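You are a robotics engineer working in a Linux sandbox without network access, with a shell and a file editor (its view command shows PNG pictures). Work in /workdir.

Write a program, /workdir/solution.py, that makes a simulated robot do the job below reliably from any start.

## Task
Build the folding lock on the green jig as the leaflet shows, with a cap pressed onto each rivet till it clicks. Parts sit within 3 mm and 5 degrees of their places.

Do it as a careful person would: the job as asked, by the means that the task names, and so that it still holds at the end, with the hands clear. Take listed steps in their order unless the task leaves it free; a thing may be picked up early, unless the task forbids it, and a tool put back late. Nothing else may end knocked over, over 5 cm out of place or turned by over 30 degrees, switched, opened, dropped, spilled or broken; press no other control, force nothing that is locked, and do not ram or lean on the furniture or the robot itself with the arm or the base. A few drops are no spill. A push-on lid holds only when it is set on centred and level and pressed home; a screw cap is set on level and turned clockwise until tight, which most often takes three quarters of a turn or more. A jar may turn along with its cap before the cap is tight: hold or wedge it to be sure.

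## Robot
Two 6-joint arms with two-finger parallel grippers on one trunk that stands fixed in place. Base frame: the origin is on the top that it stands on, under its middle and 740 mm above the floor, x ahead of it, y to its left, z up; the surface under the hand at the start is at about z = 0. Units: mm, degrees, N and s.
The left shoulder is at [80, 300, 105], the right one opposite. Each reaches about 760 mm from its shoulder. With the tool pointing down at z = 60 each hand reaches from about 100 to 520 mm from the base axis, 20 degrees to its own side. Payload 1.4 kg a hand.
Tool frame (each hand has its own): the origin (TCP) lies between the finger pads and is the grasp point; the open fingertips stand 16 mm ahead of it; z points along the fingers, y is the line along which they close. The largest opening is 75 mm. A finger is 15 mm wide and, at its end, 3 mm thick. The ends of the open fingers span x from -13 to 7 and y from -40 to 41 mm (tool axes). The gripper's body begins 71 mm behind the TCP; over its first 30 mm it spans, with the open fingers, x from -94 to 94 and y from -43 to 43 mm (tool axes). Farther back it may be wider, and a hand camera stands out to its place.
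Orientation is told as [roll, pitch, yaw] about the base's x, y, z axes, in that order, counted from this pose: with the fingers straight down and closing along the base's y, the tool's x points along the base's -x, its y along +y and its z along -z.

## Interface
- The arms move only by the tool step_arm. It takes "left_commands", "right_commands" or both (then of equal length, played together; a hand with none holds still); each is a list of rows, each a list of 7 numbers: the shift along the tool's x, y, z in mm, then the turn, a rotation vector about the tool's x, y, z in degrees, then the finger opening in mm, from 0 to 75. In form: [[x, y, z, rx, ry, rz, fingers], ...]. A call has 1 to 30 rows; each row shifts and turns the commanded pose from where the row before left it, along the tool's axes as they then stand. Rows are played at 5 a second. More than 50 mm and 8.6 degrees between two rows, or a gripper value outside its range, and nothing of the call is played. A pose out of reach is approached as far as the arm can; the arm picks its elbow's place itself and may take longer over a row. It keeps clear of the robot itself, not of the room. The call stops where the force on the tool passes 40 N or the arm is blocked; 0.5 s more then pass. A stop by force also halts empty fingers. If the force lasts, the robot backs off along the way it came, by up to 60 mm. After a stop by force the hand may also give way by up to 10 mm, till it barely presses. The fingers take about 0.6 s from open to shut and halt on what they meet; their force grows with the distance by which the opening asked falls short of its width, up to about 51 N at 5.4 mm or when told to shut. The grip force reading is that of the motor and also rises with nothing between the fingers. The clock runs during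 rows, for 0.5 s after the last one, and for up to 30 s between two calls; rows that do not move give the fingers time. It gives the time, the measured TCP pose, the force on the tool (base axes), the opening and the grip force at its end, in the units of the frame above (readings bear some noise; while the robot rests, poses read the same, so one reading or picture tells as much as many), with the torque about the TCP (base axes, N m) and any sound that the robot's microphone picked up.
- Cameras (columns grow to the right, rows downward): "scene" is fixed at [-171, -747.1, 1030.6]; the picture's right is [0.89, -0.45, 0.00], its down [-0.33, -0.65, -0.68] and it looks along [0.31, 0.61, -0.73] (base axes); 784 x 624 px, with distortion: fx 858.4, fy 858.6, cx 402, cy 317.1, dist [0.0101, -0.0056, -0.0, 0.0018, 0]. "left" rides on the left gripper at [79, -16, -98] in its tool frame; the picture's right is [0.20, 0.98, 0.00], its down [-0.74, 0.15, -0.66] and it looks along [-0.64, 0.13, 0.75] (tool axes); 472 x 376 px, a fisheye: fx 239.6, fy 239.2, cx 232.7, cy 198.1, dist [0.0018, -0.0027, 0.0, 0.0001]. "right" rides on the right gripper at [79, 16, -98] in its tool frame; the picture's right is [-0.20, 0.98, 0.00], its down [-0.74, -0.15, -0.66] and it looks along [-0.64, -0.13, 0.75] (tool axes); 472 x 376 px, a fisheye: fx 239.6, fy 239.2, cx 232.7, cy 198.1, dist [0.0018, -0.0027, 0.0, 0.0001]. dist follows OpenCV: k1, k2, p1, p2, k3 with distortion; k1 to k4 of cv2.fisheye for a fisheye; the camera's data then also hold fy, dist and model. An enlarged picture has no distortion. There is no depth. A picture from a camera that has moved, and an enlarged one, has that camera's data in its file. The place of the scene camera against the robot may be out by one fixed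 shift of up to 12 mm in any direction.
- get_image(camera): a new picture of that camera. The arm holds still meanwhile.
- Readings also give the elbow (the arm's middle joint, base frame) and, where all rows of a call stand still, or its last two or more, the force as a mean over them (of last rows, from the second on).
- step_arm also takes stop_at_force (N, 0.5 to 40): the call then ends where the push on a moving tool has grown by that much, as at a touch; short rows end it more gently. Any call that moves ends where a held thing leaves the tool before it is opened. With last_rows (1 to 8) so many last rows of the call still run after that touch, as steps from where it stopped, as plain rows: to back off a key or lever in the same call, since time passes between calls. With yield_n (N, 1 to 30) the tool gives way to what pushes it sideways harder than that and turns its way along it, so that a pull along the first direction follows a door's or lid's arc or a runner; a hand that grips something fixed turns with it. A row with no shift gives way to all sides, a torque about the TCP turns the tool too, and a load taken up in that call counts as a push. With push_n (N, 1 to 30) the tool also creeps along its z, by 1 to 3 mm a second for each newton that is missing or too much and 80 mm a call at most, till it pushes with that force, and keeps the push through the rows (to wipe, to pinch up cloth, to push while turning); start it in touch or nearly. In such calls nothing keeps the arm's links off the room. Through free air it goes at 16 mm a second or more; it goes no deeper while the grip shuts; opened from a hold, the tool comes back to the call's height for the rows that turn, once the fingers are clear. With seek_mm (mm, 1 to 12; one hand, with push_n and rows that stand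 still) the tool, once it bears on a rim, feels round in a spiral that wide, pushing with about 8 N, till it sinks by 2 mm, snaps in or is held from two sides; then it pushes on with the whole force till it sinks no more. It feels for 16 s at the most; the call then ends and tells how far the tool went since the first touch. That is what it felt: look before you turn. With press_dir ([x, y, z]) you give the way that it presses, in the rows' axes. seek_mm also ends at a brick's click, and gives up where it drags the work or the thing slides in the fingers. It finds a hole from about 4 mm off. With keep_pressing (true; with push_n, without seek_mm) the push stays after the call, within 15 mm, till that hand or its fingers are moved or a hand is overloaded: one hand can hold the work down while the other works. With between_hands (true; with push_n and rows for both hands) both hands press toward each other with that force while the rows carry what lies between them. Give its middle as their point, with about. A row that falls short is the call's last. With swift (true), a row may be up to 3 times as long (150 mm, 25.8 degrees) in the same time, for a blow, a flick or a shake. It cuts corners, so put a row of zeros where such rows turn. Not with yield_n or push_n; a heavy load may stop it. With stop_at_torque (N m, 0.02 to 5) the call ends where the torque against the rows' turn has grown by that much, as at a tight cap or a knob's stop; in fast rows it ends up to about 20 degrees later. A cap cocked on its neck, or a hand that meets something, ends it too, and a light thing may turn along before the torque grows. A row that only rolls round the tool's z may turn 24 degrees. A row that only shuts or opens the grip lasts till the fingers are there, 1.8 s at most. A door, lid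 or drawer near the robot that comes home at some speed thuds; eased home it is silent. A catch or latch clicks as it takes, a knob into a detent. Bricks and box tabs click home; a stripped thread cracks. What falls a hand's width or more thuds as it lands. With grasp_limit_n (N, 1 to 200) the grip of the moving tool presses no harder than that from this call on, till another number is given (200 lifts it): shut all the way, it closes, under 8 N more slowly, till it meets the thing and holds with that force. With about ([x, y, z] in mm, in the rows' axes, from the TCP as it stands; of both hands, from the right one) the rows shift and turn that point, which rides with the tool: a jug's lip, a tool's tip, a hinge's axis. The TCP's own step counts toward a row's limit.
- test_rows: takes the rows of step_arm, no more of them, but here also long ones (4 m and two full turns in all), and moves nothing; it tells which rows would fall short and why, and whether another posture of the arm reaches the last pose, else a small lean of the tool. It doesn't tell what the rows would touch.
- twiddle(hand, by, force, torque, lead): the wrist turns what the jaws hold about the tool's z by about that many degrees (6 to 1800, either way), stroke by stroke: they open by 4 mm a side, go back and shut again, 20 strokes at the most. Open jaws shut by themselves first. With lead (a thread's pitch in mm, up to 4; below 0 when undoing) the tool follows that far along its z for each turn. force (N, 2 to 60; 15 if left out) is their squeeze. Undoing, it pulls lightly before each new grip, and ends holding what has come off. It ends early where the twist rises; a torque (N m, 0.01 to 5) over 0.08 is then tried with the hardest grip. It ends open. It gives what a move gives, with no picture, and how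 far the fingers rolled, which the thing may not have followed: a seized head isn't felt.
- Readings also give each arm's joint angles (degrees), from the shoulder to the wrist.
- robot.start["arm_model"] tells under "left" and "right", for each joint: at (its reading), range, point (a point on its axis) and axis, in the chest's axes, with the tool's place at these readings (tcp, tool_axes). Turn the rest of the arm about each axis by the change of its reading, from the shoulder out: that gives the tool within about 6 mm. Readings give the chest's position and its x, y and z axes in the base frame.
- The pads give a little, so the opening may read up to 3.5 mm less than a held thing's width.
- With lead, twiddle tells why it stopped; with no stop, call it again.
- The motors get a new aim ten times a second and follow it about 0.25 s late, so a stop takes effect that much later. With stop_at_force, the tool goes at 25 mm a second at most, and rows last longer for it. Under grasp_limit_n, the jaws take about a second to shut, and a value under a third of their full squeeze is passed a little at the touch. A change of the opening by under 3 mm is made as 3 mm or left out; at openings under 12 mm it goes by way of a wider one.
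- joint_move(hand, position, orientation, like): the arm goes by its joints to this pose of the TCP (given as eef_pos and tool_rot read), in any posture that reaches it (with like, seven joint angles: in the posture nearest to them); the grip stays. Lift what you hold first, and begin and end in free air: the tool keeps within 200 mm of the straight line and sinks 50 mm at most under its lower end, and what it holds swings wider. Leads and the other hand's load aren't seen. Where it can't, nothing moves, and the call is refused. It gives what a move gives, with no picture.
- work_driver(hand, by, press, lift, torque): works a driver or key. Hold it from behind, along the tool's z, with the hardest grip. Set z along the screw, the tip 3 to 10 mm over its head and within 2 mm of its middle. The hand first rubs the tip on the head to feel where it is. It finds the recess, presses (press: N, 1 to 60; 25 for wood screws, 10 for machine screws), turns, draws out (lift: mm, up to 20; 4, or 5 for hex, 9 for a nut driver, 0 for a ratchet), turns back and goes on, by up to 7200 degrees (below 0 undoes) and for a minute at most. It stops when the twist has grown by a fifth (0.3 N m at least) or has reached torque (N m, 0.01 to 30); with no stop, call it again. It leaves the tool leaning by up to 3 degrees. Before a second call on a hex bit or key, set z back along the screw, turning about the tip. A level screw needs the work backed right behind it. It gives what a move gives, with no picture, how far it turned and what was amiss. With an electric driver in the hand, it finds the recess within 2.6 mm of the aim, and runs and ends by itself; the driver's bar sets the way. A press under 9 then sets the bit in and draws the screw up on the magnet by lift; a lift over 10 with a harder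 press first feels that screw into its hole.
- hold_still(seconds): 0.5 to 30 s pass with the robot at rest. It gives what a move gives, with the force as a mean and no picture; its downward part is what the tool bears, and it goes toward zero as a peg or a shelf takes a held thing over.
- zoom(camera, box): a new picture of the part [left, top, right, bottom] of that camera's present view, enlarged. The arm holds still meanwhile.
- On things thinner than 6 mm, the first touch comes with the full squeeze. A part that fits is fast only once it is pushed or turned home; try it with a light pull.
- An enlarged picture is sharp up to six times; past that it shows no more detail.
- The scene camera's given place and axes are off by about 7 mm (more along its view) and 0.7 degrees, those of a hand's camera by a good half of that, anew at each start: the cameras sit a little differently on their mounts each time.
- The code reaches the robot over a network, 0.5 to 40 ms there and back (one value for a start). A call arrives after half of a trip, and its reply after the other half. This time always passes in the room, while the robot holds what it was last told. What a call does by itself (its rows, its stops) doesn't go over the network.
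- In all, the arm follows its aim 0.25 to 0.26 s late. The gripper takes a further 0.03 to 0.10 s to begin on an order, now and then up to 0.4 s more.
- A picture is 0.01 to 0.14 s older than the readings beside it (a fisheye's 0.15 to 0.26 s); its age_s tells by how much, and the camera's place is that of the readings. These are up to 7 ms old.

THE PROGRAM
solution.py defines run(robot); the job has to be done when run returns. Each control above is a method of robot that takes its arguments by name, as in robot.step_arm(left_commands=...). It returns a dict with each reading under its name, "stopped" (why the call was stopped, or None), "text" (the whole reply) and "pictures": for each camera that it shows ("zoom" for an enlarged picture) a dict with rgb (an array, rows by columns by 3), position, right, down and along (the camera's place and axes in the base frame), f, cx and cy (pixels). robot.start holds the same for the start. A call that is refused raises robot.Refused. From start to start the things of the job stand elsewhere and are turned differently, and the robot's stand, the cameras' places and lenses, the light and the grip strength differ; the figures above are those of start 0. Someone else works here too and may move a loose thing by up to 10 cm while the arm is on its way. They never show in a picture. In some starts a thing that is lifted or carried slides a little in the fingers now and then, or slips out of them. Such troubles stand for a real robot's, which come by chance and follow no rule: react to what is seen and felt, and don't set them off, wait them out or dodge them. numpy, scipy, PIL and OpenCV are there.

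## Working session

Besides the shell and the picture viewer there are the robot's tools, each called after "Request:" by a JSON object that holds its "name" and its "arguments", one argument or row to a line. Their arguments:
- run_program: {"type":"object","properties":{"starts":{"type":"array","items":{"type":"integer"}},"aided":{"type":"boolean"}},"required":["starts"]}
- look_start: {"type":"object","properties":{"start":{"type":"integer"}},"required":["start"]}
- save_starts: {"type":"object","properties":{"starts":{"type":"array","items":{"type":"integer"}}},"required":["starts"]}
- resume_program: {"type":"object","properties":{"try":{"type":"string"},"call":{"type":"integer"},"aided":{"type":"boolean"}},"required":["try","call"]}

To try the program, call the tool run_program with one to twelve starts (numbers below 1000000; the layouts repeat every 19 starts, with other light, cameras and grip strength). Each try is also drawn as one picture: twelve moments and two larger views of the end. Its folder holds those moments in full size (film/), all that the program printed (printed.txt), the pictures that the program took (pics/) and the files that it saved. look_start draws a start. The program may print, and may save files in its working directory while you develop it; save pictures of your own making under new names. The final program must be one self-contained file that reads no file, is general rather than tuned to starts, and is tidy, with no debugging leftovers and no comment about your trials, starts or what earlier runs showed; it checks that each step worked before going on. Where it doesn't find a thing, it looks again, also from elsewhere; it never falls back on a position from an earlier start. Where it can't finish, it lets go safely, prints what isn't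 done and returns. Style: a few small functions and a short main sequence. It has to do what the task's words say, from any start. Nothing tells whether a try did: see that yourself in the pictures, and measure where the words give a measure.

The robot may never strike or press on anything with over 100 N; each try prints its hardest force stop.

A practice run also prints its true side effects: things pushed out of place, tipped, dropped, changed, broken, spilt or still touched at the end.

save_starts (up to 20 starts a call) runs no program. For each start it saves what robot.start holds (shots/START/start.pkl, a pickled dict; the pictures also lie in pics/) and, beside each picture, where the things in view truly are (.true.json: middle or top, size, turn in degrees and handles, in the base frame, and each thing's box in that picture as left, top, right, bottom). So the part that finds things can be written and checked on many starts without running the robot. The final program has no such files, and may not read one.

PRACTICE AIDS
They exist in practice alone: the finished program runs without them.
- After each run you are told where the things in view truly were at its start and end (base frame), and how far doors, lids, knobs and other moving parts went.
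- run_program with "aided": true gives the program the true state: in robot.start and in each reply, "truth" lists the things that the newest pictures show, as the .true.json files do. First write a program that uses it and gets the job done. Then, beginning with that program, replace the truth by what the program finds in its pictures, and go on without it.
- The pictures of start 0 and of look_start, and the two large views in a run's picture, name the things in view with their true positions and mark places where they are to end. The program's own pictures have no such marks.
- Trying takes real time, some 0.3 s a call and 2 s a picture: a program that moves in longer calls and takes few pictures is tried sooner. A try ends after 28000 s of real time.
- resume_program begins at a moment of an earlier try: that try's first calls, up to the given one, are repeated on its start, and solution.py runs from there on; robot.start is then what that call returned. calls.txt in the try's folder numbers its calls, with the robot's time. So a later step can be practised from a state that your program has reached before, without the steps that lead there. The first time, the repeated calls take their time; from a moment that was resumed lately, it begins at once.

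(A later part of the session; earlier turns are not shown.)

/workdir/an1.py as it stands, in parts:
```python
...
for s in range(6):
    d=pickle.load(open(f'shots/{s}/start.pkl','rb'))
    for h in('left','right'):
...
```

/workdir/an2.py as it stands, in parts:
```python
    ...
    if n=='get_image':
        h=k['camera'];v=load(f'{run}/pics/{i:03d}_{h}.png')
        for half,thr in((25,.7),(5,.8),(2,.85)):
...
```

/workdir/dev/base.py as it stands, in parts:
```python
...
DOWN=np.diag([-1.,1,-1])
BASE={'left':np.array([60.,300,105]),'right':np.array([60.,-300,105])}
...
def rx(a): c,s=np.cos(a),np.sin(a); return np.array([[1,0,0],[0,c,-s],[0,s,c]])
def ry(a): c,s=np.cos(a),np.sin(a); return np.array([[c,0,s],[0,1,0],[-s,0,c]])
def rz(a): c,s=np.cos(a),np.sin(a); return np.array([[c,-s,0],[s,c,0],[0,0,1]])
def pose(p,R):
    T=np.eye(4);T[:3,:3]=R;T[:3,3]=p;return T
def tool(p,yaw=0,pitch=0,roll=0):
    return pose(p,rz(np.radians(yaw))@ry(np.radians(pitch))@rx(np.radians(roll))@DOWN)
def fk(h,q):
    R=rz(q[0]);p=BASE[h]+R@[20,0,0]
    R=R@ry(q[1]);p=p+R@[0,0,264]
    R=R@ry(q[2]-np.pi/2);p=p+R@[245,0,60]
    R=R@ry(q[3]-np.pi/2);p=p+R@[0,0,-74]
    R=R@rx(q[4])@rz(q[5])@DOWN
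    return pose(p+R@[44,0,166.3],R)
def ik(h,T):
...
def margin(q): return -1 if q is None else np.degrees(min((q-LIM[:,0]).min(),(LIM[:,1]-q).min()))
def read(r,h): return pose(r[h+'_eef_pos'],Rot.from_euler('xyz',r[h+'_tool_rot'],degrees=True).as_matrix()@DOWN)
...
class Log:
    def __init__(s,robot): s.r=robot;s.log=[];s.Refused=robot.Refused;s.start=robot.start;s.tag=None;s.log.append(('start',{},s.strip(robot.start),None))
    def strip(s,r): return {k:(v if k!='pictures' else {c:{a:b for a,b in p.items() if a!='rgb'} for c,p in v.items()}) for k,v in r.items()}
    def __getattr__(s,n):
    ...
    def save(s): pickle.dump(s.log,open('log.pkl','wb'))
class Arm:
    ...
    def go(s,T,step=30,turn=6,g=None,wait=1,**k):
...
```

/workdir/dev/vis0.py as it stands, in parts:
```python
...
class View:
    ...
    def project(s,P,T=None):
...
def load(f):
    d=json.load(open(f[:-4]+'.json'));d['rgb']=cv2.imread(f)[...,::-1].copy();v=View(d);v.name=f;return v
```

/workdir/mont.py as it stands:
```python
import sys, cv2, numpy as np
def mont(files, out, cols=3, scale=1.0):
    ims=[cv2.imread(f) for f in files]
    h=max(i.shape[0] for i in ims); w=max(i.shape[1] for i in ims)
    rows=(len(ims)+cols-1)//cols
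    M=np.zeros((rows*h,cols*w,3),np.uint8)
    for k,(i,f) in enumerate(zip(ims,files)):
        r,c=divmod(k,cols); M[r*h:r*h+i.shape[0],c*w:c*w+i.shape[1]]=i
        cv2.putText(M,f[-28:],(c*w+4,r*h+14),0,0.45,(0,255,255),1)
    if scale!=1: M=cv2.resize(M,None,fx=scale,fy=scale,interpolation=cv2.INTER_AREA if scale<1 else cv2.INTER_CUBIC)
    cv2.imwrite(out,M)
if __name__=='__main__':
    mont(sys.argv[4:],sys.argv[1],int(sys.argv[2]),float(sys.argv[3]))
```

```bash
cd /workdir; ls runs/004*/pics/*.png | xargs -n1 basename | tr '\n' ' '; sed -n 55,68p runs/004*/calls.txt; cat >> dev/vis0.py <<'E'
def picfiles(run,log):
    fs=sorted([f for f in glob.glob(run+'/pics/*.png') if not os.path.basename(f).startswith('000')],key=lambda f:int(os.path.basename(f).split('_')[0]))
    idx=[i for i,l in enumerate(log) if l[0] in('get_image','zoom')]
    return dict(zip(idx,fs))
E
sed -i "s#load(f'{run}/pics/{i:03d}_{h}.png')#load(picfiles(run,log)[i])#" an2.py; python3 an2.py runs/004_start17 305 65 -90
```

```text
000_left.png 000_right.png 000_scene.png 069_right.png 070_zoom.png 073_right.png 074_zoom.png 076_right.png 077_zoom.png 080_right.png 081_zoom.png 083_right.png 084_zoom.png 086_right.png 087_zoom.png 089_right.png 090_zoom.png 093_right.png 094_zoom.png 096_right.png 097_zoom.png 101_left.png 102_zoom.png 104_left.png 105_zoom.png 108_left.png 109_zoom.png 111_left.png 112_zoom.png 114_left.png 115_zoom.png 118_left.png 119_zoom.png 121_left.png 122_zoom.png 124_left.png 125_zoom.png 128_left.png 129_zoom.png 55 41.9 s step_arm
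56 42.7 s step_arm
57 46.2 s hold_still
58 47.0 s step_arm
59 49.5 s step_arm
60 49.5 s get_image
61 49.5 s zoom
62 52.1 s step_arm
63 52.1 s get_image
64 52.1 s zoom
65 56.0 s step_arm
66 56.1 s get_image
67 56.1 s zoom
68 58.4 s step_arm
60 right 4 [ 1.16 -1.27 -8.44  0.32 -1.46  4.36] res 0.15 mount [ 78.59  15.87 -97.54] [41.53 31.02 63.65 85.43  0.1  -1.43]
63 right 4 [ 3.26  2.91 -7.02  0.24 -1.32  4.12] res 0.12 mount [ 78.83  16.27 -97.9 ] [46.38 27.93 68.93 83.56  0.01 43.22]
66 right 6 [-2.57 -1.64 -7.04 -0.12 -1.17  4.53] res 0.08 mount [ 78.19  16.36 -97.71] [ 37.46  28.13  68.12  83.61   0.02 -36.96]
69 right 4 [ 2.49 -0.6  -8.34  0.07 -1.23  3.97] res 0.08 mount [ 78.56  15.91 -97.84] [44.73 35.34 68.03 76.53  0.    0.17]
72 right 2 [-0.42  1.24 -6.47 -1.1  -1.94  3.92] res 0.00 mount [ 78.5   16.03 -97.57] [39.87 45.37 58.12 76.31  0.    0.13]
75 right 3 [ 3.2   0.7  -9.52 -0.37 -1.67  4.22] res 0.00 mount [ 78.65  15.99 -97.93] [50.97 27.36 89.3  53.54  0.13 -0.96]
78 right 3 [ 1.82 -2.05 -8.81  1.17  0.08  4.42] res 0.05 mount [ 78.41  16.29 -97.68] [ 43.99  31.46  83.14  79.16   5.79 -23.17]
81 right 4 [ 1.39 -0.4  -6.01 -1.   -2.42  3.72] res 0.03 mount [ 78.73  16.15 -97.74] [44.24 -8.88 96.57 67.65  2.77  5.14]
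84 right 4 [ 0.6  -0.64 -7.8   0.23 -1.42  4.48] res 0.12 mount [ 78.26  15.9  -97.84] [41.67 30.82 64.03 85.05 -0.   -1.37]
88 left 5 [ 6.33 -0.99 -6.58  1.24  0.38  0.49] res 0.03 mount [ 78.7  -15.87 -98.02] [-41.6   30.92  64.11  84.57  -0.09   1.6 ]
91 left 5 [ 2.15 -2.05 -6.8   1.44  0.08  0.63] res 0.08 mount [ 79.03 -15.79 -97.92] [-46.44  27.72  69.11  83.32   0.14 -43.26]
94 left 4 [ 1.46  2.58 -9.74  1.02 -0.8   0.11] res 0.05 mount [ 78.45 -15.99 -98.31] [-37.63  28.35  67.68  83.72   0.18  37.13]
97 left 5 [ 5.64 -2.95 -7.18  1.66  0.28  0.81] res 0.07 mount [ 78.87 -15.48 -98.39] [-44.74  35.77  67.6   76.73   0.1    0.24]
100 left 2 [ 3.9   1.83 -6.09 -0.13 -0.27 -0.24] res 0.00 mount [ 78.85 -15.64 -98.07] [-40.45  45.74  57.28  76.68   0.2    0.35]
103 left 4 [ 4.75 -4.42 -9.14  2.03 -0.56  0.82] res 0.12 mount [ 79.07 -15.57 -98.36] [-51.43  27.52  89.43  53.36   0.32   1.31]
106 left 4 [ 6.75 -0.47 -9.52  1.43  0.22  0.12] res 0.15 mount [ 78.9  -15.78 -98.42] [-44.12  31.89  82.73  79.13  -5.53  23.  ]
109 left 6 [ 3.58 -0.42 -3.98  1.16  0.73  0.65] res 0.03 mount [ 78.54 -15.83 -98.2 ] [-44.47  -8.69  96.51  67.47  -2.23  -4.84]
112 left 5 [ 5.17 -2.15 -6.76  1.22  0.26  0.35] res 0.05 mount [ 78.79 -16.01 -98.45] [-41.64  30.38  64.5   84.91  -0.1    1.34]
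```

Request:
{"name": "save_starts", "arguments": {
  "starts": [19,20,21,22,23,24,25,26,27,28,29,30,31,32,33,34,35,36,37]
}}

```text
shots/19: start.pkl, pics/000_scene.true.json, pics/000_right.true.json, pics/000_left.true.json
shots/20: start.pkl, pics/000_scene.true.json, pics/000_right.true.json, pics/000_left.true.json
shots/21: start.pkl, pics/000_scene.true.json, pics/000_right.true.json, pics/000_left.true.json
shots/22: start.pkl, pics/000_scene.true.json, pics/000_right.true.json, pics/000_left.true.json
shots/23: start.pkl, pics/000_scene.true.json, pics/000_right.true.json, pics/000_left.true.json
shots/24: start.pkl, pics/000_scene.true.json, pics/000_right.true.json, pics/000_left.true.json
shots/25: start.pkl, pics/000_scene.true.json, pics/000_right.true.json, pics/000_left.true.json
shots/26: start.pkl, pics/000_scene.true.json, pics/000_right.true.json, pics/000_left.true.json
shots/27: start.pkl, pics/000_scene.true.json, pics/000_right.true.json, pics/000_left.true.json
shots/28: start.pkl, pics/000_scene.true.json, pics/000_right.true.json, pics/000_left.true.json
shots/29: start.pkl, pics/000_scene.true.json, pics/000_right.true.json, pics/000_left.true.json
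shots/30: start.pkl, pics/000_scene.true.json, pics/000_right.true.json, pics/000_left.true.json
shots/31: start.pkl, pics/000_scene.true.json, pics/000_right.true.json, pics/000_left.true.json
shots/32: start.pkl, pics/000_scene.true.json, pics/000_right.true.json, pics/000_left.true.json
shots/33: start.pkl, pics/000_scene.true.json, pics/000_right.true.json, pics/000_left.true.json
shots/34: start.pkl, pics/000_scene.true.json, pics/000_right.true.json, pics/000_left.true.json
shots/35: start.pkl, pics/000_scene.true.json, pics/000_right.true.json, pics/000_left.true.json
shots/36: start.pkl, pics/000_scene.true.json, pics/000_right.true.json, pics/000_left.true.json
shots/37: start.pkl, pics/000_scene.true.json, pics/000_right.true.json, pics/000_left.true.json
```

```bash
cd /workdir; python3 - <<'E'
import json,pickle,numpy as np
for s in range(19):
    A=json.load(open(f'shots/{s}/pics/000_scene.true.json'))['things'];B=json.load(open(f'shots/{s+19}/pics/000_scene.true.json'))['things']
    a=pickle.load(open(f'shots/{s}/start.pkl','rb'))['pictures'];b=pickle.load(open(f'shots/{s+19}/start.pkl','rb'))['pictures']
    print(s,max(min(np.linalg.norm(np.subtract(t['centre'],u['centre'])) for u in B) for t in A),a['scene']['position'],b['scene']['position'],a['scene']['f'],b['scene']['f'],b['left']['f'],b['left']['cx'],b['right']['f'],b['scene']['rgb'].shape)
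E
python3 mont.py tmp/m1.png 5 0.8 shots/{19,20,21,22,23,24,25,26,27,28,29,30,31,32,33,34,35,36,37,18}/pics/000_right.png
```

```text
0 0.0 [-171.  -747.1 1030.6] [-531.7 -652.3  851.7] 858.4 858.4 239.6 232.7 239.6 (624, 784, 3)
1 0.0 [ -312.4 -1072.1   399.3] [-274.6 -656.4  432.8] 858.4 799.9 239.6 232.7 239.6 (624, 784, 3)
2 0.0 [-308.7 -924.7 1382.7] [-236.3 -515.4  670.9] 858.4 846.5 239.6 232.7 239.6 (624, 784, 3)
3 66.37770710110436 [-137.5 -530.6  846.3] [-180.8 -719.5 1153.7] 715.3 858.4 239.6 232.7 239.6 (624, 784, 3)
4 89.00561780022652 [-307.9  596.9  538.6] [   2.1   75.1 1046.8] 771.4 753.0 239.6 232.7 239.6 (624, 784, 3)
5 0.0 [-422.3 -676.9  941.8] [-180.3 -662.6 1127.6] 858.4 858.4 239.6 232.7 239.6 (624, 784, 3)
6 0.0 [-173.3 -465.3  683.6] [ -37.7 -273.9  930.7] 703.4 655.4 239.6 232.7 239.6 (624, 784, 3)
7 0.0 [-491.9 -935.5  686.4] [-178.4  435.3  796.4] 858.4 838.0 239.6 232.7 239.6 (624, 784, 3)
8 0.0 [  26.3  271.6 1042.4] [-112.  -689.1 1163.9] 720.6 858.4 239.6 232.7 239.6 (624, 784, 3)
9 0.0 [ -812.  -1765.9   690. ] [  82.9 -850.4  360.9] 858.4 780.3 239.6 232.7 239.6 (624, 784, 3)
10 0.0 [  18.5  298.9 1031.2] [ -80.8 -850.2 1015. ] 739.9 858.4 239.6 232.7 239.6 (624, 784, 3)
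11 42.62628297189423 [-200.  -678.9 1156.8] [-473.6 -978.7  537.8] 858.4 858.4 239.6 232.7 239.6 (624, 784, 3)
12 0.0 [  73.4 -669.   756.8] [ -91.7 -854.3 1026.5] 622.0 858.4 239.6 232.7 239.6 (624, 784, 3)
13 0.0 [-210.4 -841.9  948.1] [ -62.   210.8 1387.8] 858.4 858.4 239.6 232.7 239.6 (624, 784, 3)
14 79.7370679169983 [-297.  -767.5 1076.7] [-219.3  414.8  880.5] 858.4 858.4 239.6 232.7 239.6 (624, 784, 3)
15 46.98936049788292 [-251.8 -759.2  922.4] [-383.8 -848.5  658.5] 858.4 858.4 239.6 232.7 239.6 (624, 784, 3)
16 0.0 [-165.2  386.1  817.3] [-224.  -590.8 1202.8] 771.0 858.4 239.6 232.7 239.6 (624, 784, 3)
17 76.98051701567093 [  43.4   -9.1 1075.2] [  11.2 -586.8  802.7] 716.6 691.9 239.6 232.7 239.6 (624, 784, 3)
18 0.0 [-177.6 -776.3 1072.5] [-138.3 -718.7 1139.4] 858.4 858.4 239.6 232.7 239.6 (624, 784, 3)
```

View /workdir/tmp/m1.png

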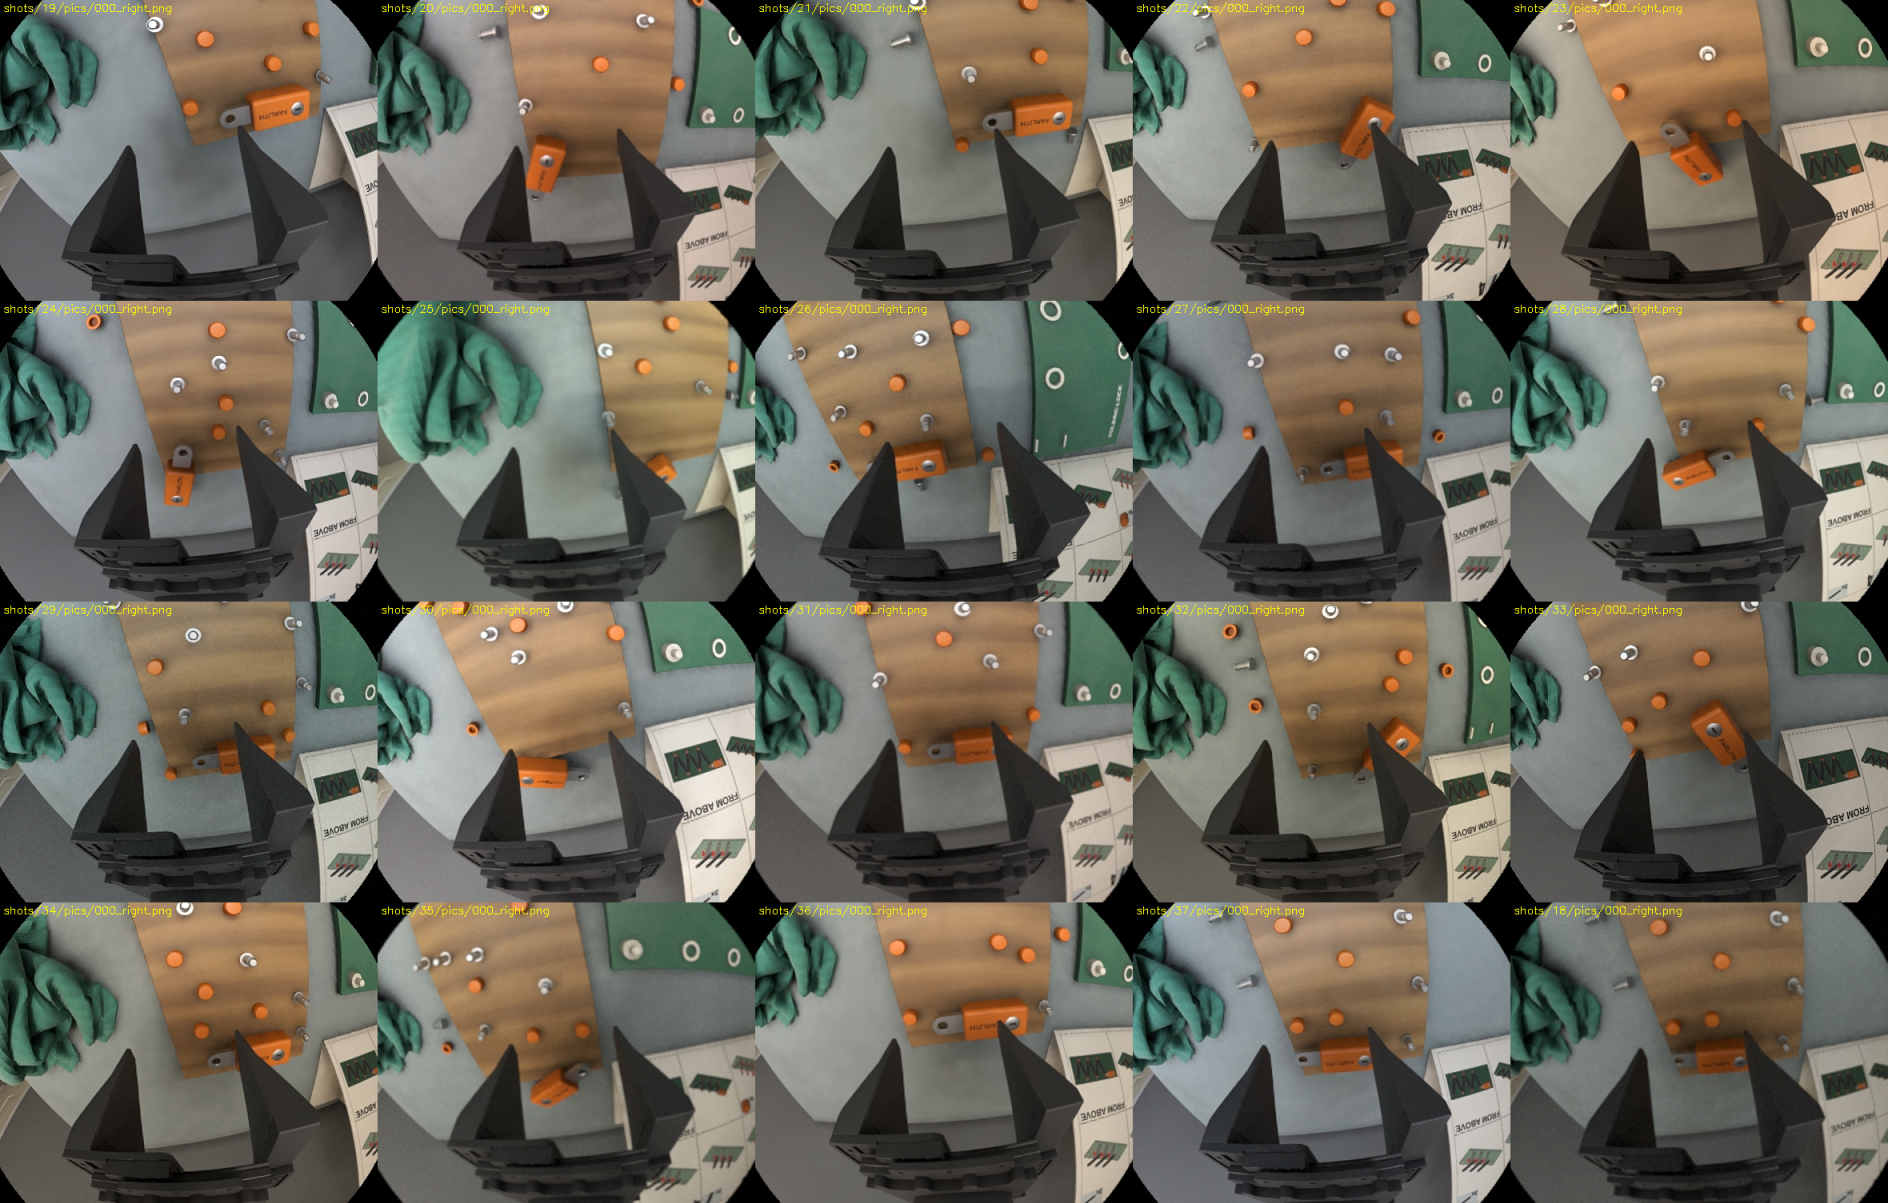

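```bash
cd /workdir; cat > dev/e2.py <<'E'
def proj(p,P):
    c=np.array([p['right'],p['down'],p['along']])@(np.array(P)-p['position']);return c[:2]/c[2]*p['f']+[p['cx'],p['cy']]
def run(robot):
    robot=Log(robot)
    A=Arm(robot,'right');B=Arm(robot,'left');sc=robot.start['pictures']['scene']
    def snap(P,w):
        u=proj(sc,P);box=np.clip([u[0]-w,u[1]-w*.8,u[0]+w,u[1]+w*.8],0,[784,624,784,624]);robot.zoom(camera='scene',box=[int(x) for x in box])
    for yaw,g in((0,75),(90,75),(90,10)):
        A.go(tool((400,-300,110),yaw),g=g,wait=3);snap((410,-300,240),190);snap((400,-300,135),66)
    J=[t for t in robot.start['truth'] if 'jig' in t['name']][0];c=np.array(J['centre'][:2])
    calib(robot,A,B,c)
    robot.save()
def calib(robot,A,B,c):
    rng=np.random.default_rng(1)
    for arm,s in((A,-1),(B,1)):
        arm.go(tool((330,s*200,130),-s*20,-5),g=75)
        n=0
        while n<22:
            tgt=np.r_[c+[rng.uniform(-40,20),s*rng.uniform(-20,100)],12]
            az=np.degrees(np.arctan2(*(tgt-BASE[arm.h])[1::-1]))
            T=tool((0,0,0),az+rng.uniform(-100,100),rng.uniform(-25,35),rng.uniform(-8,8))
            T[:3,3]=tgt-T[:3,:3]@(np.array([79,0,-98])+rng.uniform(190,280)*np.array([-.42,0,.9]))
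            q=ik(arm.h,T)
            box=np.array([[x,y,z] for x in(-110,94) for y in(-60,60) for z in(-71,-200)]+[[0,0,16]])@T[:3,:3].T+T[:3,3]
            if margin(q)<3 or T[2,3]<60 or (box[:,0]-np.maximum(box[:,2],0)*.25).max()>c[0]+115 or s*T[1,3]<-50: continue
            a=ik(arm.h,arm.cmd)
            bad=False
            for t in np.linspace(0,1,8):
                U=fk(arm.h,a+(q-a)*t);box=np.array([[x,y,z] for x in(-110,94) for y in(-60,60) for z in(-71,-200)]+[[0,0,16]])@U[:3,:3].T+U[:3,3]
                bad|=(t>0.1 and (box[:,0]-box[:,2]*.25).max()>c[0]+120) or box[:,2].min()<35
            if bad: continue
            arm.go(T,step=40,turn=8);n+=1;robot.tag='jig';robot.get_image(camera=arm.h);robot.tag=None
            if n==1:
                for g in(75,40,10,0):
                    arm.go(T,g=g,wait=4);robot.tag='finger';robot.zoom(camera=arm.h,box=[140,130,320,274] if g>30 else [190,130,290,210]);robot.tag=None
                arm.g=75
        arm.go(tool((330,s*200,130),-s*20,-5));arm.go(tool((380,s*300,130)))
E
cat dev/base.py dev/e2.py > solution.py
```

```text
(no output)
```

Request:
{"name": "run_program", "arguments": {
  "starts": [28,36],
  "aided": true
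}}

```text
start 28: the program ran to its end; ended at 148 s after 119 calls; force stops 0; side effects: none; picture: runs/006_start28/film.png
truly, at the start (base frame, mm): green link jig middle [355.0, 65.0, 19.0], turned -90.0 degrees; steel rivet middle [435.0, -142.0, 7.0], turned 7.0 degrees; steel rivet middle [379.0, -343.0, 22.0], turned -159.0 degrees; steel rivet middle [275.0, -371.0, 7.0], turned -38.0 degrees; steel rivet middle [552.0, -179.0, 7.0], turned -127.0 degrees; steel rivet middle [414.0, -193.0, 22.0], turned -29.0 degrees; steel rivet middle [445.0, -326.0, 22.0], turned 21.0 degrees; black link middle [255.0, 385.0, 21.0], turned -90.0 degrees; black link middle [303.0, 385.0, 21.0], turned -90.0 degrees; black link middle [351.0, 385.0, 21.0], turned -90.0 degrees; black link middle [399.0, 385.0, 21.0], turned -90.0 degrees; black link middle [447.0, 385.0, 21.0], turned -90.0 degrees; black link middle [495.0, 385.0, 21.0], turned -90.0 degrees; orange lock head middle [514.0, -321.0, 24.0], turned 108.0 degrees; orange rivet cap middle [461.0, -231.0, 15.0], turned -77.0 degrees; orange rivet cap middle [495.0, -220.0, 15.0], turned -77.0 degrees
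truly, at the end (base frame, mm): green link jig middle [355.0, 65.0, 19.0], turned -90.0 degrees; steel rivet middle [435.0, -142.0, 7.0], turned 7.0 degrees; steel rivet middle [379.0, -343.0, 22.0], turned -159.0 degrees; steel rivet middle [275.0, -371.0, 7.0], turned -38.0 degrees; steel rivet middle [552.0, -179.0, 7.0], turned -127.0 degrees; steel rivet middle [414.0, -193.0, 22.0], turned -29.0 degrees; steel rivet middle [445.0, -326.0, 22.0], turned 21.0 degrees; black link middle [255.0, 385.0, 21.0], turned -90.0 degrees; black link middle [303.0, 385.0, 21.0], turned -90.0 degrees; black link middle [351.0, 385.0, 21.0], turned -90.0 degrees; black link middle [399.0, 385.0, 21.0], turned -90.0 degrees; black link middle [447.0, 385.0, 21.0], turned -90.0 degrees; black link middle [495.0, 385.0, 21.0], turned -90.0 degrees; orange lock head middle [514.0, -321.0, 24.0], turned 108.0 degrees; orange rivet cap middle [461.0, -231.0, 15.0], turned -77.0 degrees; orange rivet cap middle [495.0, -220.0, 15.0], turned -77.0 degrees

start 36: the program ran to its end; ended at 145 s after 119 calls; force stops 0; side effects: none; picture: runs/006_start36/film.png
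truly, at the start (base frame, mm): green link jig middle [305.0, 65.0, 19.0], turned -90.0 degrees; steel rivet middle [265.0, -215.0, 22.0], turned -136.0 degrees; steel rivet middle [221.0, -293.0, 22.0], turned 44.0 degrees; steel rivet middle [147.0, -353.0, 7.0], turned 97.0 degrees; steel rivet middle [424.0, -173.0, 22.0], turned -116.0 degrees; steel rivet middle [219.0, -218.0, 22.0], turned -4.0 degrees; steel rivet middle [271.0, -300.0, 22.0], turned 93.0 degrees; black link middle [205.0, 385.0, 21.0], turned -90.0 degrees; black link middle [253.0, 385.0, 21.0], turned -90.0 degrees; black link middle [301.0, 385.0, 21.0], turned -90.0 degrees; black link middle [349.0, 385.0, 21.0], turned -90.0 degrees; black link middle [397.0, 385.0, 21.0], turned -90.0 degrees; black link middle [445.0, 385.0, 21.0], turned -90.0 degrees; orange lock head middle [433.0, -261.0, 24.0], turned -89.0 degrees; orange rivet cap middle [330.0, -151.0, 6.0], turned 172.0 degrees; orange rivet cap middle [234.0, -172.0, 15.0], turned 160.0 degrees
truly, at the end (base frame, mm): green link jig middle [305.0, 65.0, 19.0], turned -90.0 degrees; steel rivet middle [265.0, -215.0, 22.0], turned -136.0 degrees; steel rivet middle [221.0, -293.0, 22.0], turned 44.0 degrees; steel rivet middle [147.0, -353.0, 7.0], turned 97.0 degrees; steel rivet middle [424.0, -173.0, 22.0], turned -116.0 degrees; steel rivet middle [219.0, -218.0, 22.0], turned -4.0 degrees; steel rivet middle [271.0, -300.0, 22.0], turned 93.0 degrees; black link middle [205.0, 385.0, 21.0], turned -90.0 degrees; black link middle [253.0, 385.0, 21.0], turned -90.0 degrees; black link middle [301.0, 385.0, 21.0], turned -90.0 degrees; black link middle [349.0, 385.0, 21.0], turned -90.0 degrees; black link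 middle [397.0, 385.0, 21.0], turned -90.0 degrees; black link middle [445.0, 385.0, 21.0], turned -90.0 degrees; orange lock head middle [433.0, -261.0, 24.0], turned -89.0 degrees; orange rivet cap middle [330.0, -151.0, 6.0], turned 172.0 degrees; orange rivet cap middle [234.0, -172.0, 15.0], turned 160.0 degrees
```

```bash
cd /workdir; cd runs/006_start28/pics; python3 ../../../mont.py ../../../tmp/m1.png 3 0.8 $(ls *zoom*.png | sed -n '1p;3p;5p') $(ls *zoom*.png | sed -n '2p;4p;6p');  python3 ../../../mont.py ../../../tmp/m2.png 4 1 $(ls *zoom*.png | sed -n 7,14p)
```

```text
(no output)
```

View /workdir/tmp/m1.png

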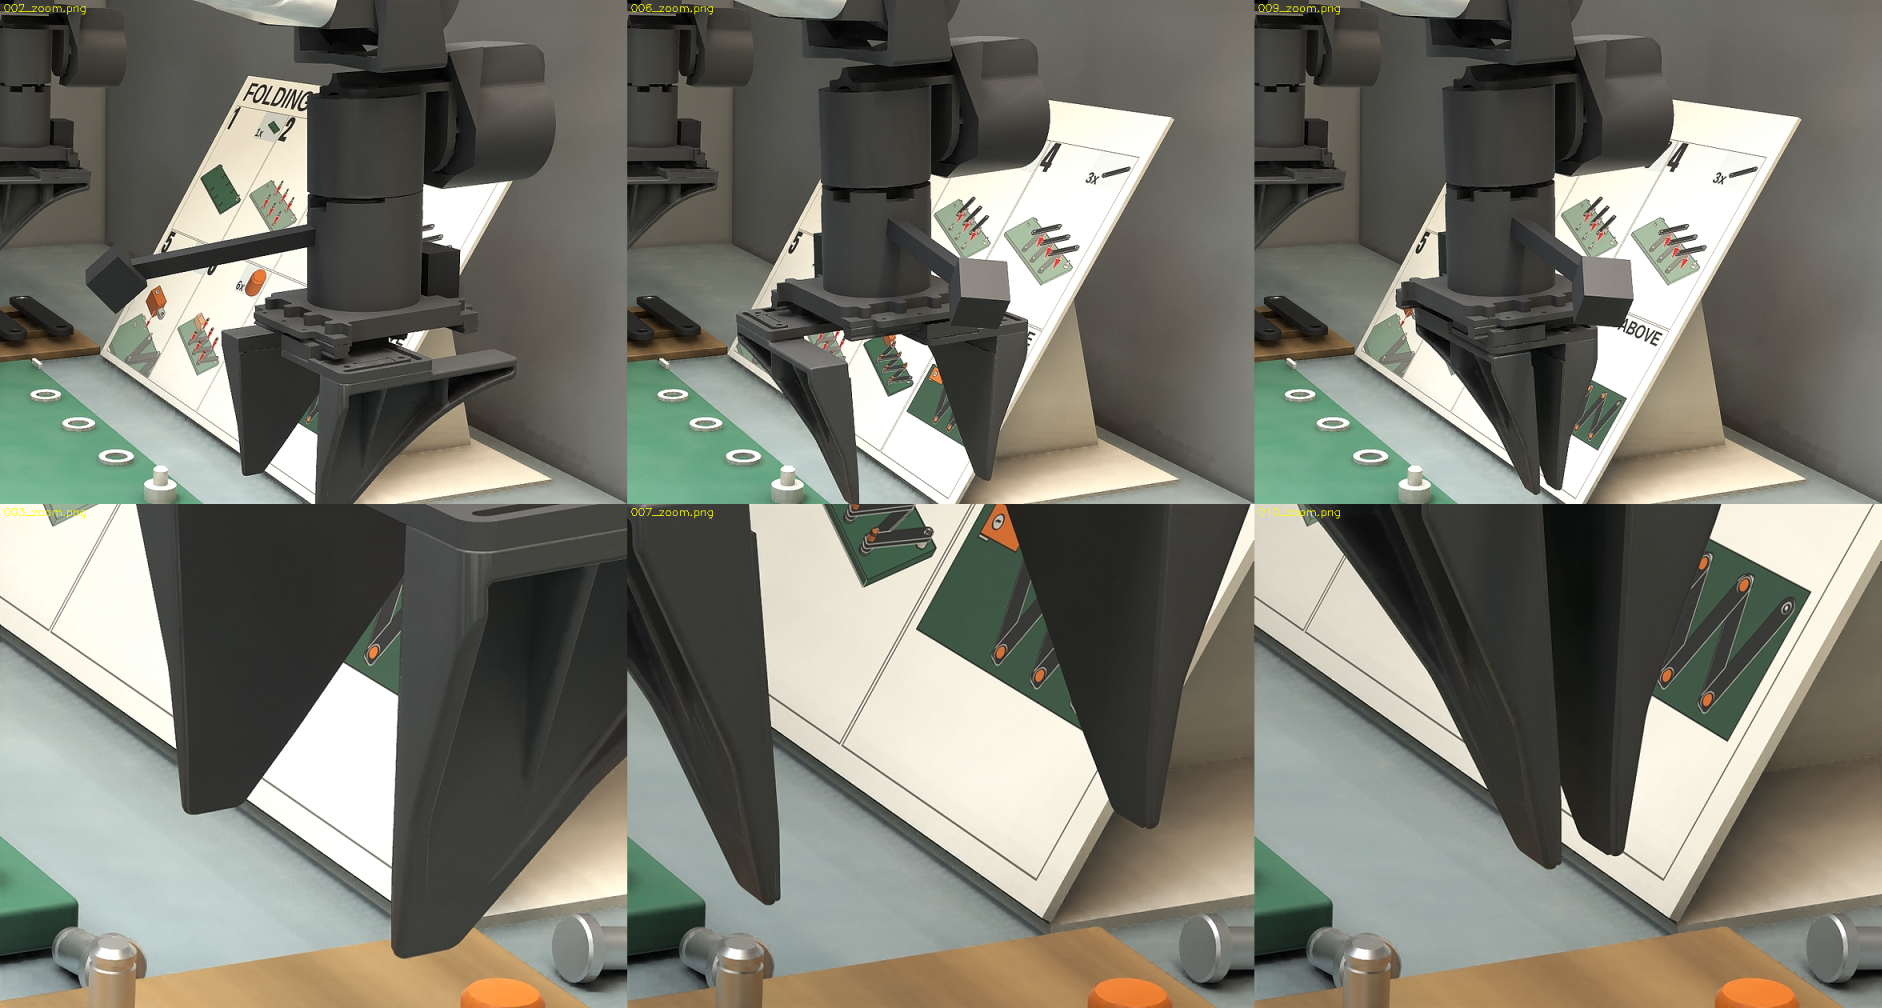

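View /workdir/tmp/m2.png

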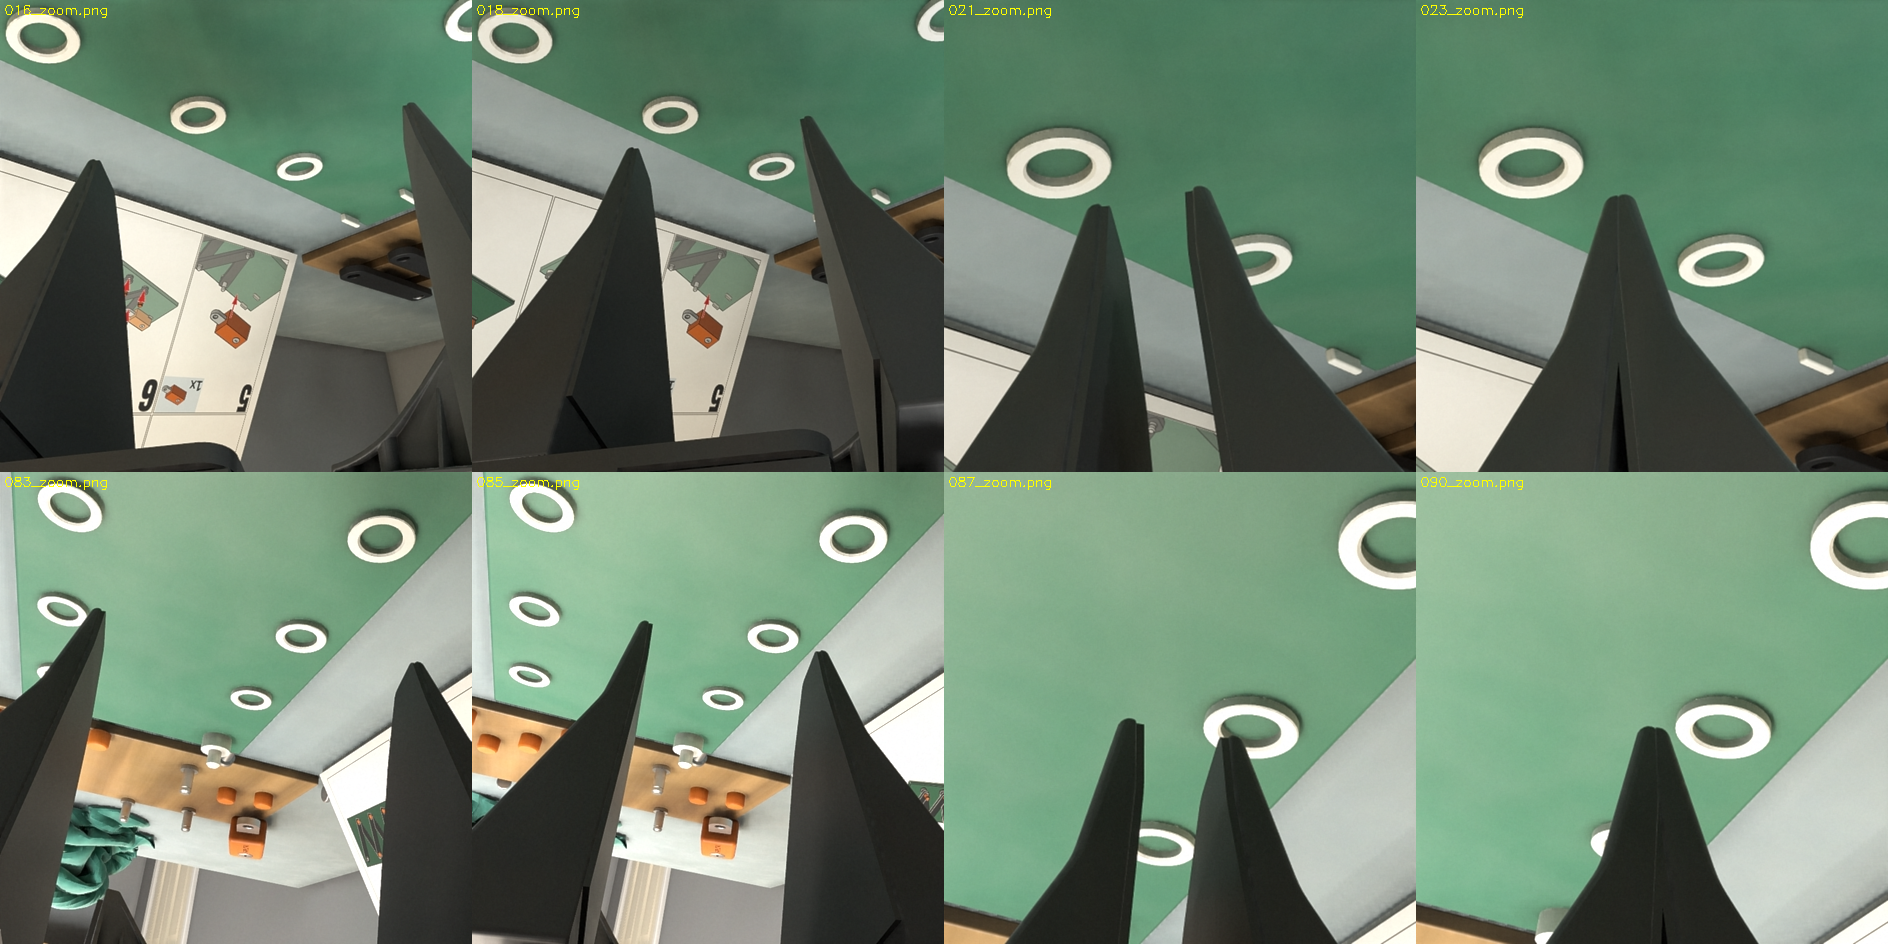

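```bash
cd /workdir; cat > an3.py <<'E'
from dev.vis0 import *
RINGS=np.array([[-73.5+40.5*i,61.5 if i%2==0 else -59.5,15] for i in range(6)])
def tmpl(res):
    n=int(17/res);g=np.arange(-n,n+1)*res;r=np.hypot(g[None],g[:,None])
    return (np.clip((13-r)/res+.5,0,1)*np.clip((r-8.7)/res+.5,0,1)).astype(np.float32)
def find(v,c,half,res=0.25):
    im,P=v.top(c,half+17,res,c[2]);w=im[...,0].astype(np.float32)
    t=tmpl(res);m=cv2.matchTemplate(w,t,cv2.TM_CCOEFF_NORMED);_,s,_,(i,j)=cv2.minMaxLoc(m)
    if i==0 or j==0 or i==m.shape[1]-1 or j==m.shape[0]-1: return None,0
    di=.5*(m[j,i-1]-m[j,i+1])/(m[j,i-1]+m[j,i+1]-2*m[j,i]);dj=.5*(m[j-1,i]-m[j+1,i])/(m[j-1,i]+m[j+1,i]-2*m[j,i])
    return P[j+t.shape[0]//2,i+t.shape[1]//2]+[di*res,dj*res,0],s
def mv(T,x): return pose(T[:3,3]+x[:3],Rot.from_rotvec(x[3:6],degrees=True).as_matrix()@T[:3,:3])
def collect(run):
  log=pickle.load(open(run+'/log.pkl','rb'));pf=picfiles(run,log)
  t=[t for t in log[0][2]['truth'] if 'jig' in t['name']][0]
  J=pose([*t['centre'][:2],0],rz(np.radians(t['yaw'])));W=RINGS@J[:3,:3].T+J[:3,3]
  obs=[];last=None;prev={}
  for i,(n,k,r,tag) in enumerate(log):
    if n=='step_arm':
        last=r;h=[x for x in k if x.endswith('commands')][0][:-9];rows=k[h+'_commands']
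    if n=='get_image':
        h=k['camera'];v=load(pf[i]);v.T=mv(v.read,np.array([0,0,-8,0,0,0]))
        for half,thr in((33,.65),(6,.75),(2,.83)):
            F=[(j,*find(v,W[j],half)) for j in range(6)];F=[(j,v.project(p)) for j,p,s in F if s>thr]
            if len(F)<2: break
            f=lambda x: np.r_[np.concatenate([v.project(W[j],mv(v.read,x))-u for j,u in F]),x[:3]/100,x[3:]/30]
            o=least_squares(f,np.zeros(6));v.T=mv(v.read,o.x)
        T=read(last,h)
        if len(F)>=2: obs.append(dict(h=h,T=T,v=v,F=F,i=i,J=J,x=o.x,r=last))
  return obs
if __name__=='__main__':
    O={r:collect(r) for r in sys.argv[1:]}
    for r in O:
        for o in O[r]: o['v'].rgb=None;o['v'].pic=None
        print(r,[len(o['F']) for o in O[r]])
    pickle.dump(O,open('tmp/obs.pkl','wb'))
E
python3 an3.py runs/006_start28 runs/006_start36 runs/004_start17
cat > an4.py <<'E'
from an3 import *
O=pickle.load(open('tmp/obs.pkl','rb'))
def frames(h,q):
    R=rz(q[0]);p0=BASE[h];p1=p0+R@[20,0,0];ay=R[:,1]
    R=R@ry(q[1]);p2=p1+R@[0,0,264]
    R=R@ry(q[2]-np.pi/2);p3=p2+R@[245,0,60]
    R=R@ry(q[3]-np.pi/2);p4=p3+R@[0,0,-74];ax=R[:,0]
    R=R@rx(q[4]);az=R[:,2];R=R@rz(q[5])@DOWN
    return [p0,p1,p2,p3,p4,p4],[np.array([0,0,1.]),ay,ay,ay,ax,az],pose(p4+R@[44,0,166.3],R)
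def grav(h,q):
    P,A,T=frames(h,q)
    M=[(1.5,(P[1]+P[2])/2,1),(1.0,(P[2]+P[3])/2,2),(.47,(P[3]+P[4])/2,3),(.4,P[4],4),(.7,P[4]+T[:3,2]*65,5)]
    return np.array([sum(m*np.cross(c-P[j],[0,0,-9.81])@A[j] for m,c,l in M if l>=j) for j in range(6)])/1000
for r,obs in O.items():
  for h in('right','left'):
    ob=[o for o in obs if o['h']==h]
    mount=np.mean([np.linalg.inv(o['T'])@o['v'].read for o in ob],0);U,_,V=np.linalg.svd(mount[:3,:3]);mount[:3,:3]=U@V
    for o in ob: o['q']=ik(h,o['v'].read@np.linalg.inv(mount));o['g']=grav(h,o['q'])
    def cam(x,o,e=0): return fk(h,o['q']+np.radians(x[:6]+x[6:12]*o['g']+e))@mv(mount,x[12:18])
    def res(x,prior=True):
        R=[]
        for o in ob:
            W=RINGS@o['J'][:3,:3].T+o['J'][:3,3];c=W.mean(0);W=(W-c)@rz(np.radians(x[20])).T+c+[x[18],x[19],0]
            T=cam(x,o);R.append(np.concatenate([o['v'].project(W[j],T)-u for j,u in o['F']]))
        return np.r_[np.concatenate(R),x[:6]/3*.4,x[6:12]/.5*.4,x[12:15]/3*.4,x[15:18]/.5*.4,x[18:21]/.3*.4] if prior else R
    o=least_squares(res,np.zeros(21),loss='soft_l1');x=o.x
    print(r,h,'off',x[:6],'sag',x[6:12],'mount',x[12:18],'jig',x[18:],'rms',np.sqrt(np.mean(np.concatenate(res(x,False))**2)))
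    print('   ',np.array([np.sqrt(np.mean(a**2)) for a in res(x,False)]))
print(ob[0]['g'])
E
python3 an4.py
```

```text
runs/006_start28 [2, 6, 3, 5, 4, 3, 4, 5, 6, 4, 5, 6, 2, 5, 5, 6, 4, 3, 2, 3, 3, 4, 6, 4, 3, 5, 3, 6, 5, 5, 6, 3, 5, 5, 5, 4, 3, 5, 5, 4, 6, 5]
runs/006_start36 [4, 5, 4, 5, 4, 4, 6, 4, 3, 5, 4, 5, 6, 5, 4, 6, 5, 3, 5, 5, 5, 4, 5, 4, 5, 6, 4, 5, 4, 3, 4, 6, 5, 4, 5, 3, 2, 4, 4, 5, 6, 4, 3, 5]
runs/004_start17 [4, 4, 6, 4, 2, 3, 4, 4, 4, 5, 5, 4, 5, 2, 5, 4, 6, 5]
runs/006_start28 right off [ 1.46 -2.36  2.58 -2.93 -1.52 -0.32] sag [ 0.    0.11 -0.15  0.3   2.48  0.  ] mount [ 4.02  0.16 -6.53  0.34 -0.94  0.03] jig [0.46 0.36 0.98] rms 0.4560722328462201
    [0.77 0.37 0.34 0.25 0.89 0.18 0.75 0.76 0.25 0.21 0.33 0.33 0.62 0.24 0.31 0.23 0.45 0.31 0.74 0.39]
runs/006_start28 left off [ 0.43  0.82 -4.29  1.26  0.82 -0.69] sag [-0.    0.01  0.68  0.18  0.14 -0.  ] mount [ 6.65 -3.55 -0.23  0.04 -0.22  0.17] jig [-1.71  0.77  0.44] rms 0.6005291589088882
    [0.68 0.72 0.2  0.92 0.57 0.7  0.53 0.5  0.85 0.42 0.38 0.75 0.77 0.33 0.57 0.36 0.84 0.67 0.3  0.78 0.66 0.35]
runs/006_start36 right off [ 0.38  0.26 -1.   -1.09 -0.5   4.97] sag [-0.    0.02  0.2   0.42  0.43 -0.  ] mount [-1.07 -3.36 -4.69  0.24 -0.18  0.06] jig [ 0.07 -0.02  0.69] rms 0.47911298861496704
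    [0.52 0.17 0.35 0.24 0.34 0.47 0.38 0.44 0.75 0.3  0.66 0.67 0.2  0.33 0.4  0.42 0.4  0.45 0.74 0.85 0.35 0.54]
runs/006_start36 left off [ 0.78  0.42 -2.64  1.17  0.42  0.51] sag [0.   0.02 0.44 0.36 1.29 0.  ] mount [ 5.85  1.12 -3.52 -0.46 -0.09 -0.12] jig [-0.92  0.65  0.82] rms 0.5590346241413698
    [1.2  0.46 0.65 0.68 0.3  0.52 0.47 0.42 0.4  0.33 0.41 0.64 0.49 0.5  0.49 0.63 0.64 0.72 0.25 0.27 0.45 0.36]
runs/004_start17 right off [ 0.29  0.31  1.12 -1.27  0.01  4.2 ] sag [ 0.   -0.   -0.17  0.7  -0.09 -0.  ] mount [-0.08  2.83  2.36  0.13 -0.   -0.27] jig [-0.16 -0.28  0.23] rms 0.6188793294728857
    [0.38 0.49 0.47 1.04 0.4  0.7  0.59 0.39 0.79]
runs/004_start17 left off [ 0.68  0.95 -0.26  1.02  0.37  0.72] sag [-0.   -0.02 -0.1   0.82 -0.25 -0.  ] mount [-5.43  0.14  5.66 -0.07  0.57  0.01] jig [-0.35  0.21  1.01] rms 0.6075174858176687
    [0.51 0.52 0.75 0.51 0.65 0.65 0.46 0.5  0.84]
[ 0.    9.5   5.07  0.01  0.   -0.  ]
```

```bash
cd /workdir; cat > an5.py <<'E'
from an3 import *
O=pickle.load(open('tmp/obs.pkl','rb'))
ob=[o for r in O for o in O[r] if len(o['F'])>=4]
from scipy.sparse import lil_matrix
def rings(g): 
    R=RINGS.copy();R[1:5,:2]+=g[:8].reshape(4,2);return R
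def res(x):
    R=rings(x);out=[]
    for k,o in enumerate(ob):
        W=R@o['J'][:3,:3].T+o['J'][:3,3];T=mv(o['v'].T,x[11+6*k:17+6*k]);v=o['v'];c=np.array([v.cx,v.cy])
        out.append(np.concatenate([(v.project(W[j],T)-c)*(1+x[8]/100)+c+x[9:11]-u for j,u in o['F']]))
    return np.concatenate(out)
n=11+6*len(ob);S=lil_matrix((len(res(np.zeros(n))),n));S[:,:11]=1;i=0
for k,o in enumerate(ob): S[i:i+2*len(o['F']),11+6*k:17+6*k]=1;i+=2*len(o['F'])
print('before',np.sqrt(np.mean(res(np.zeros(n))**2)))
o=least_squares(res,np.zeros(n),jac_sparsity=S,loss='soft_l1',f_scale=.1,max_nfev=30,x_scale='jac');print(rings(o.x),o.x[8:11],np.sqrt(np.mean(o.fun**2)))
E
python3 an5.py
```

```text
before 0.10371344922768254
[[-73.5   61.5   15.  ]
 [-32.71 -59.96  15.  ]
 [  7.54  61.58  15.  ]
 [ 48.28 -59.72  15.  ]
 [ 88.36  61.64  15.  ]
 [129.   -59.5   15.  ]] [0.34 0.7  1.22] 0.05472708768727878
```

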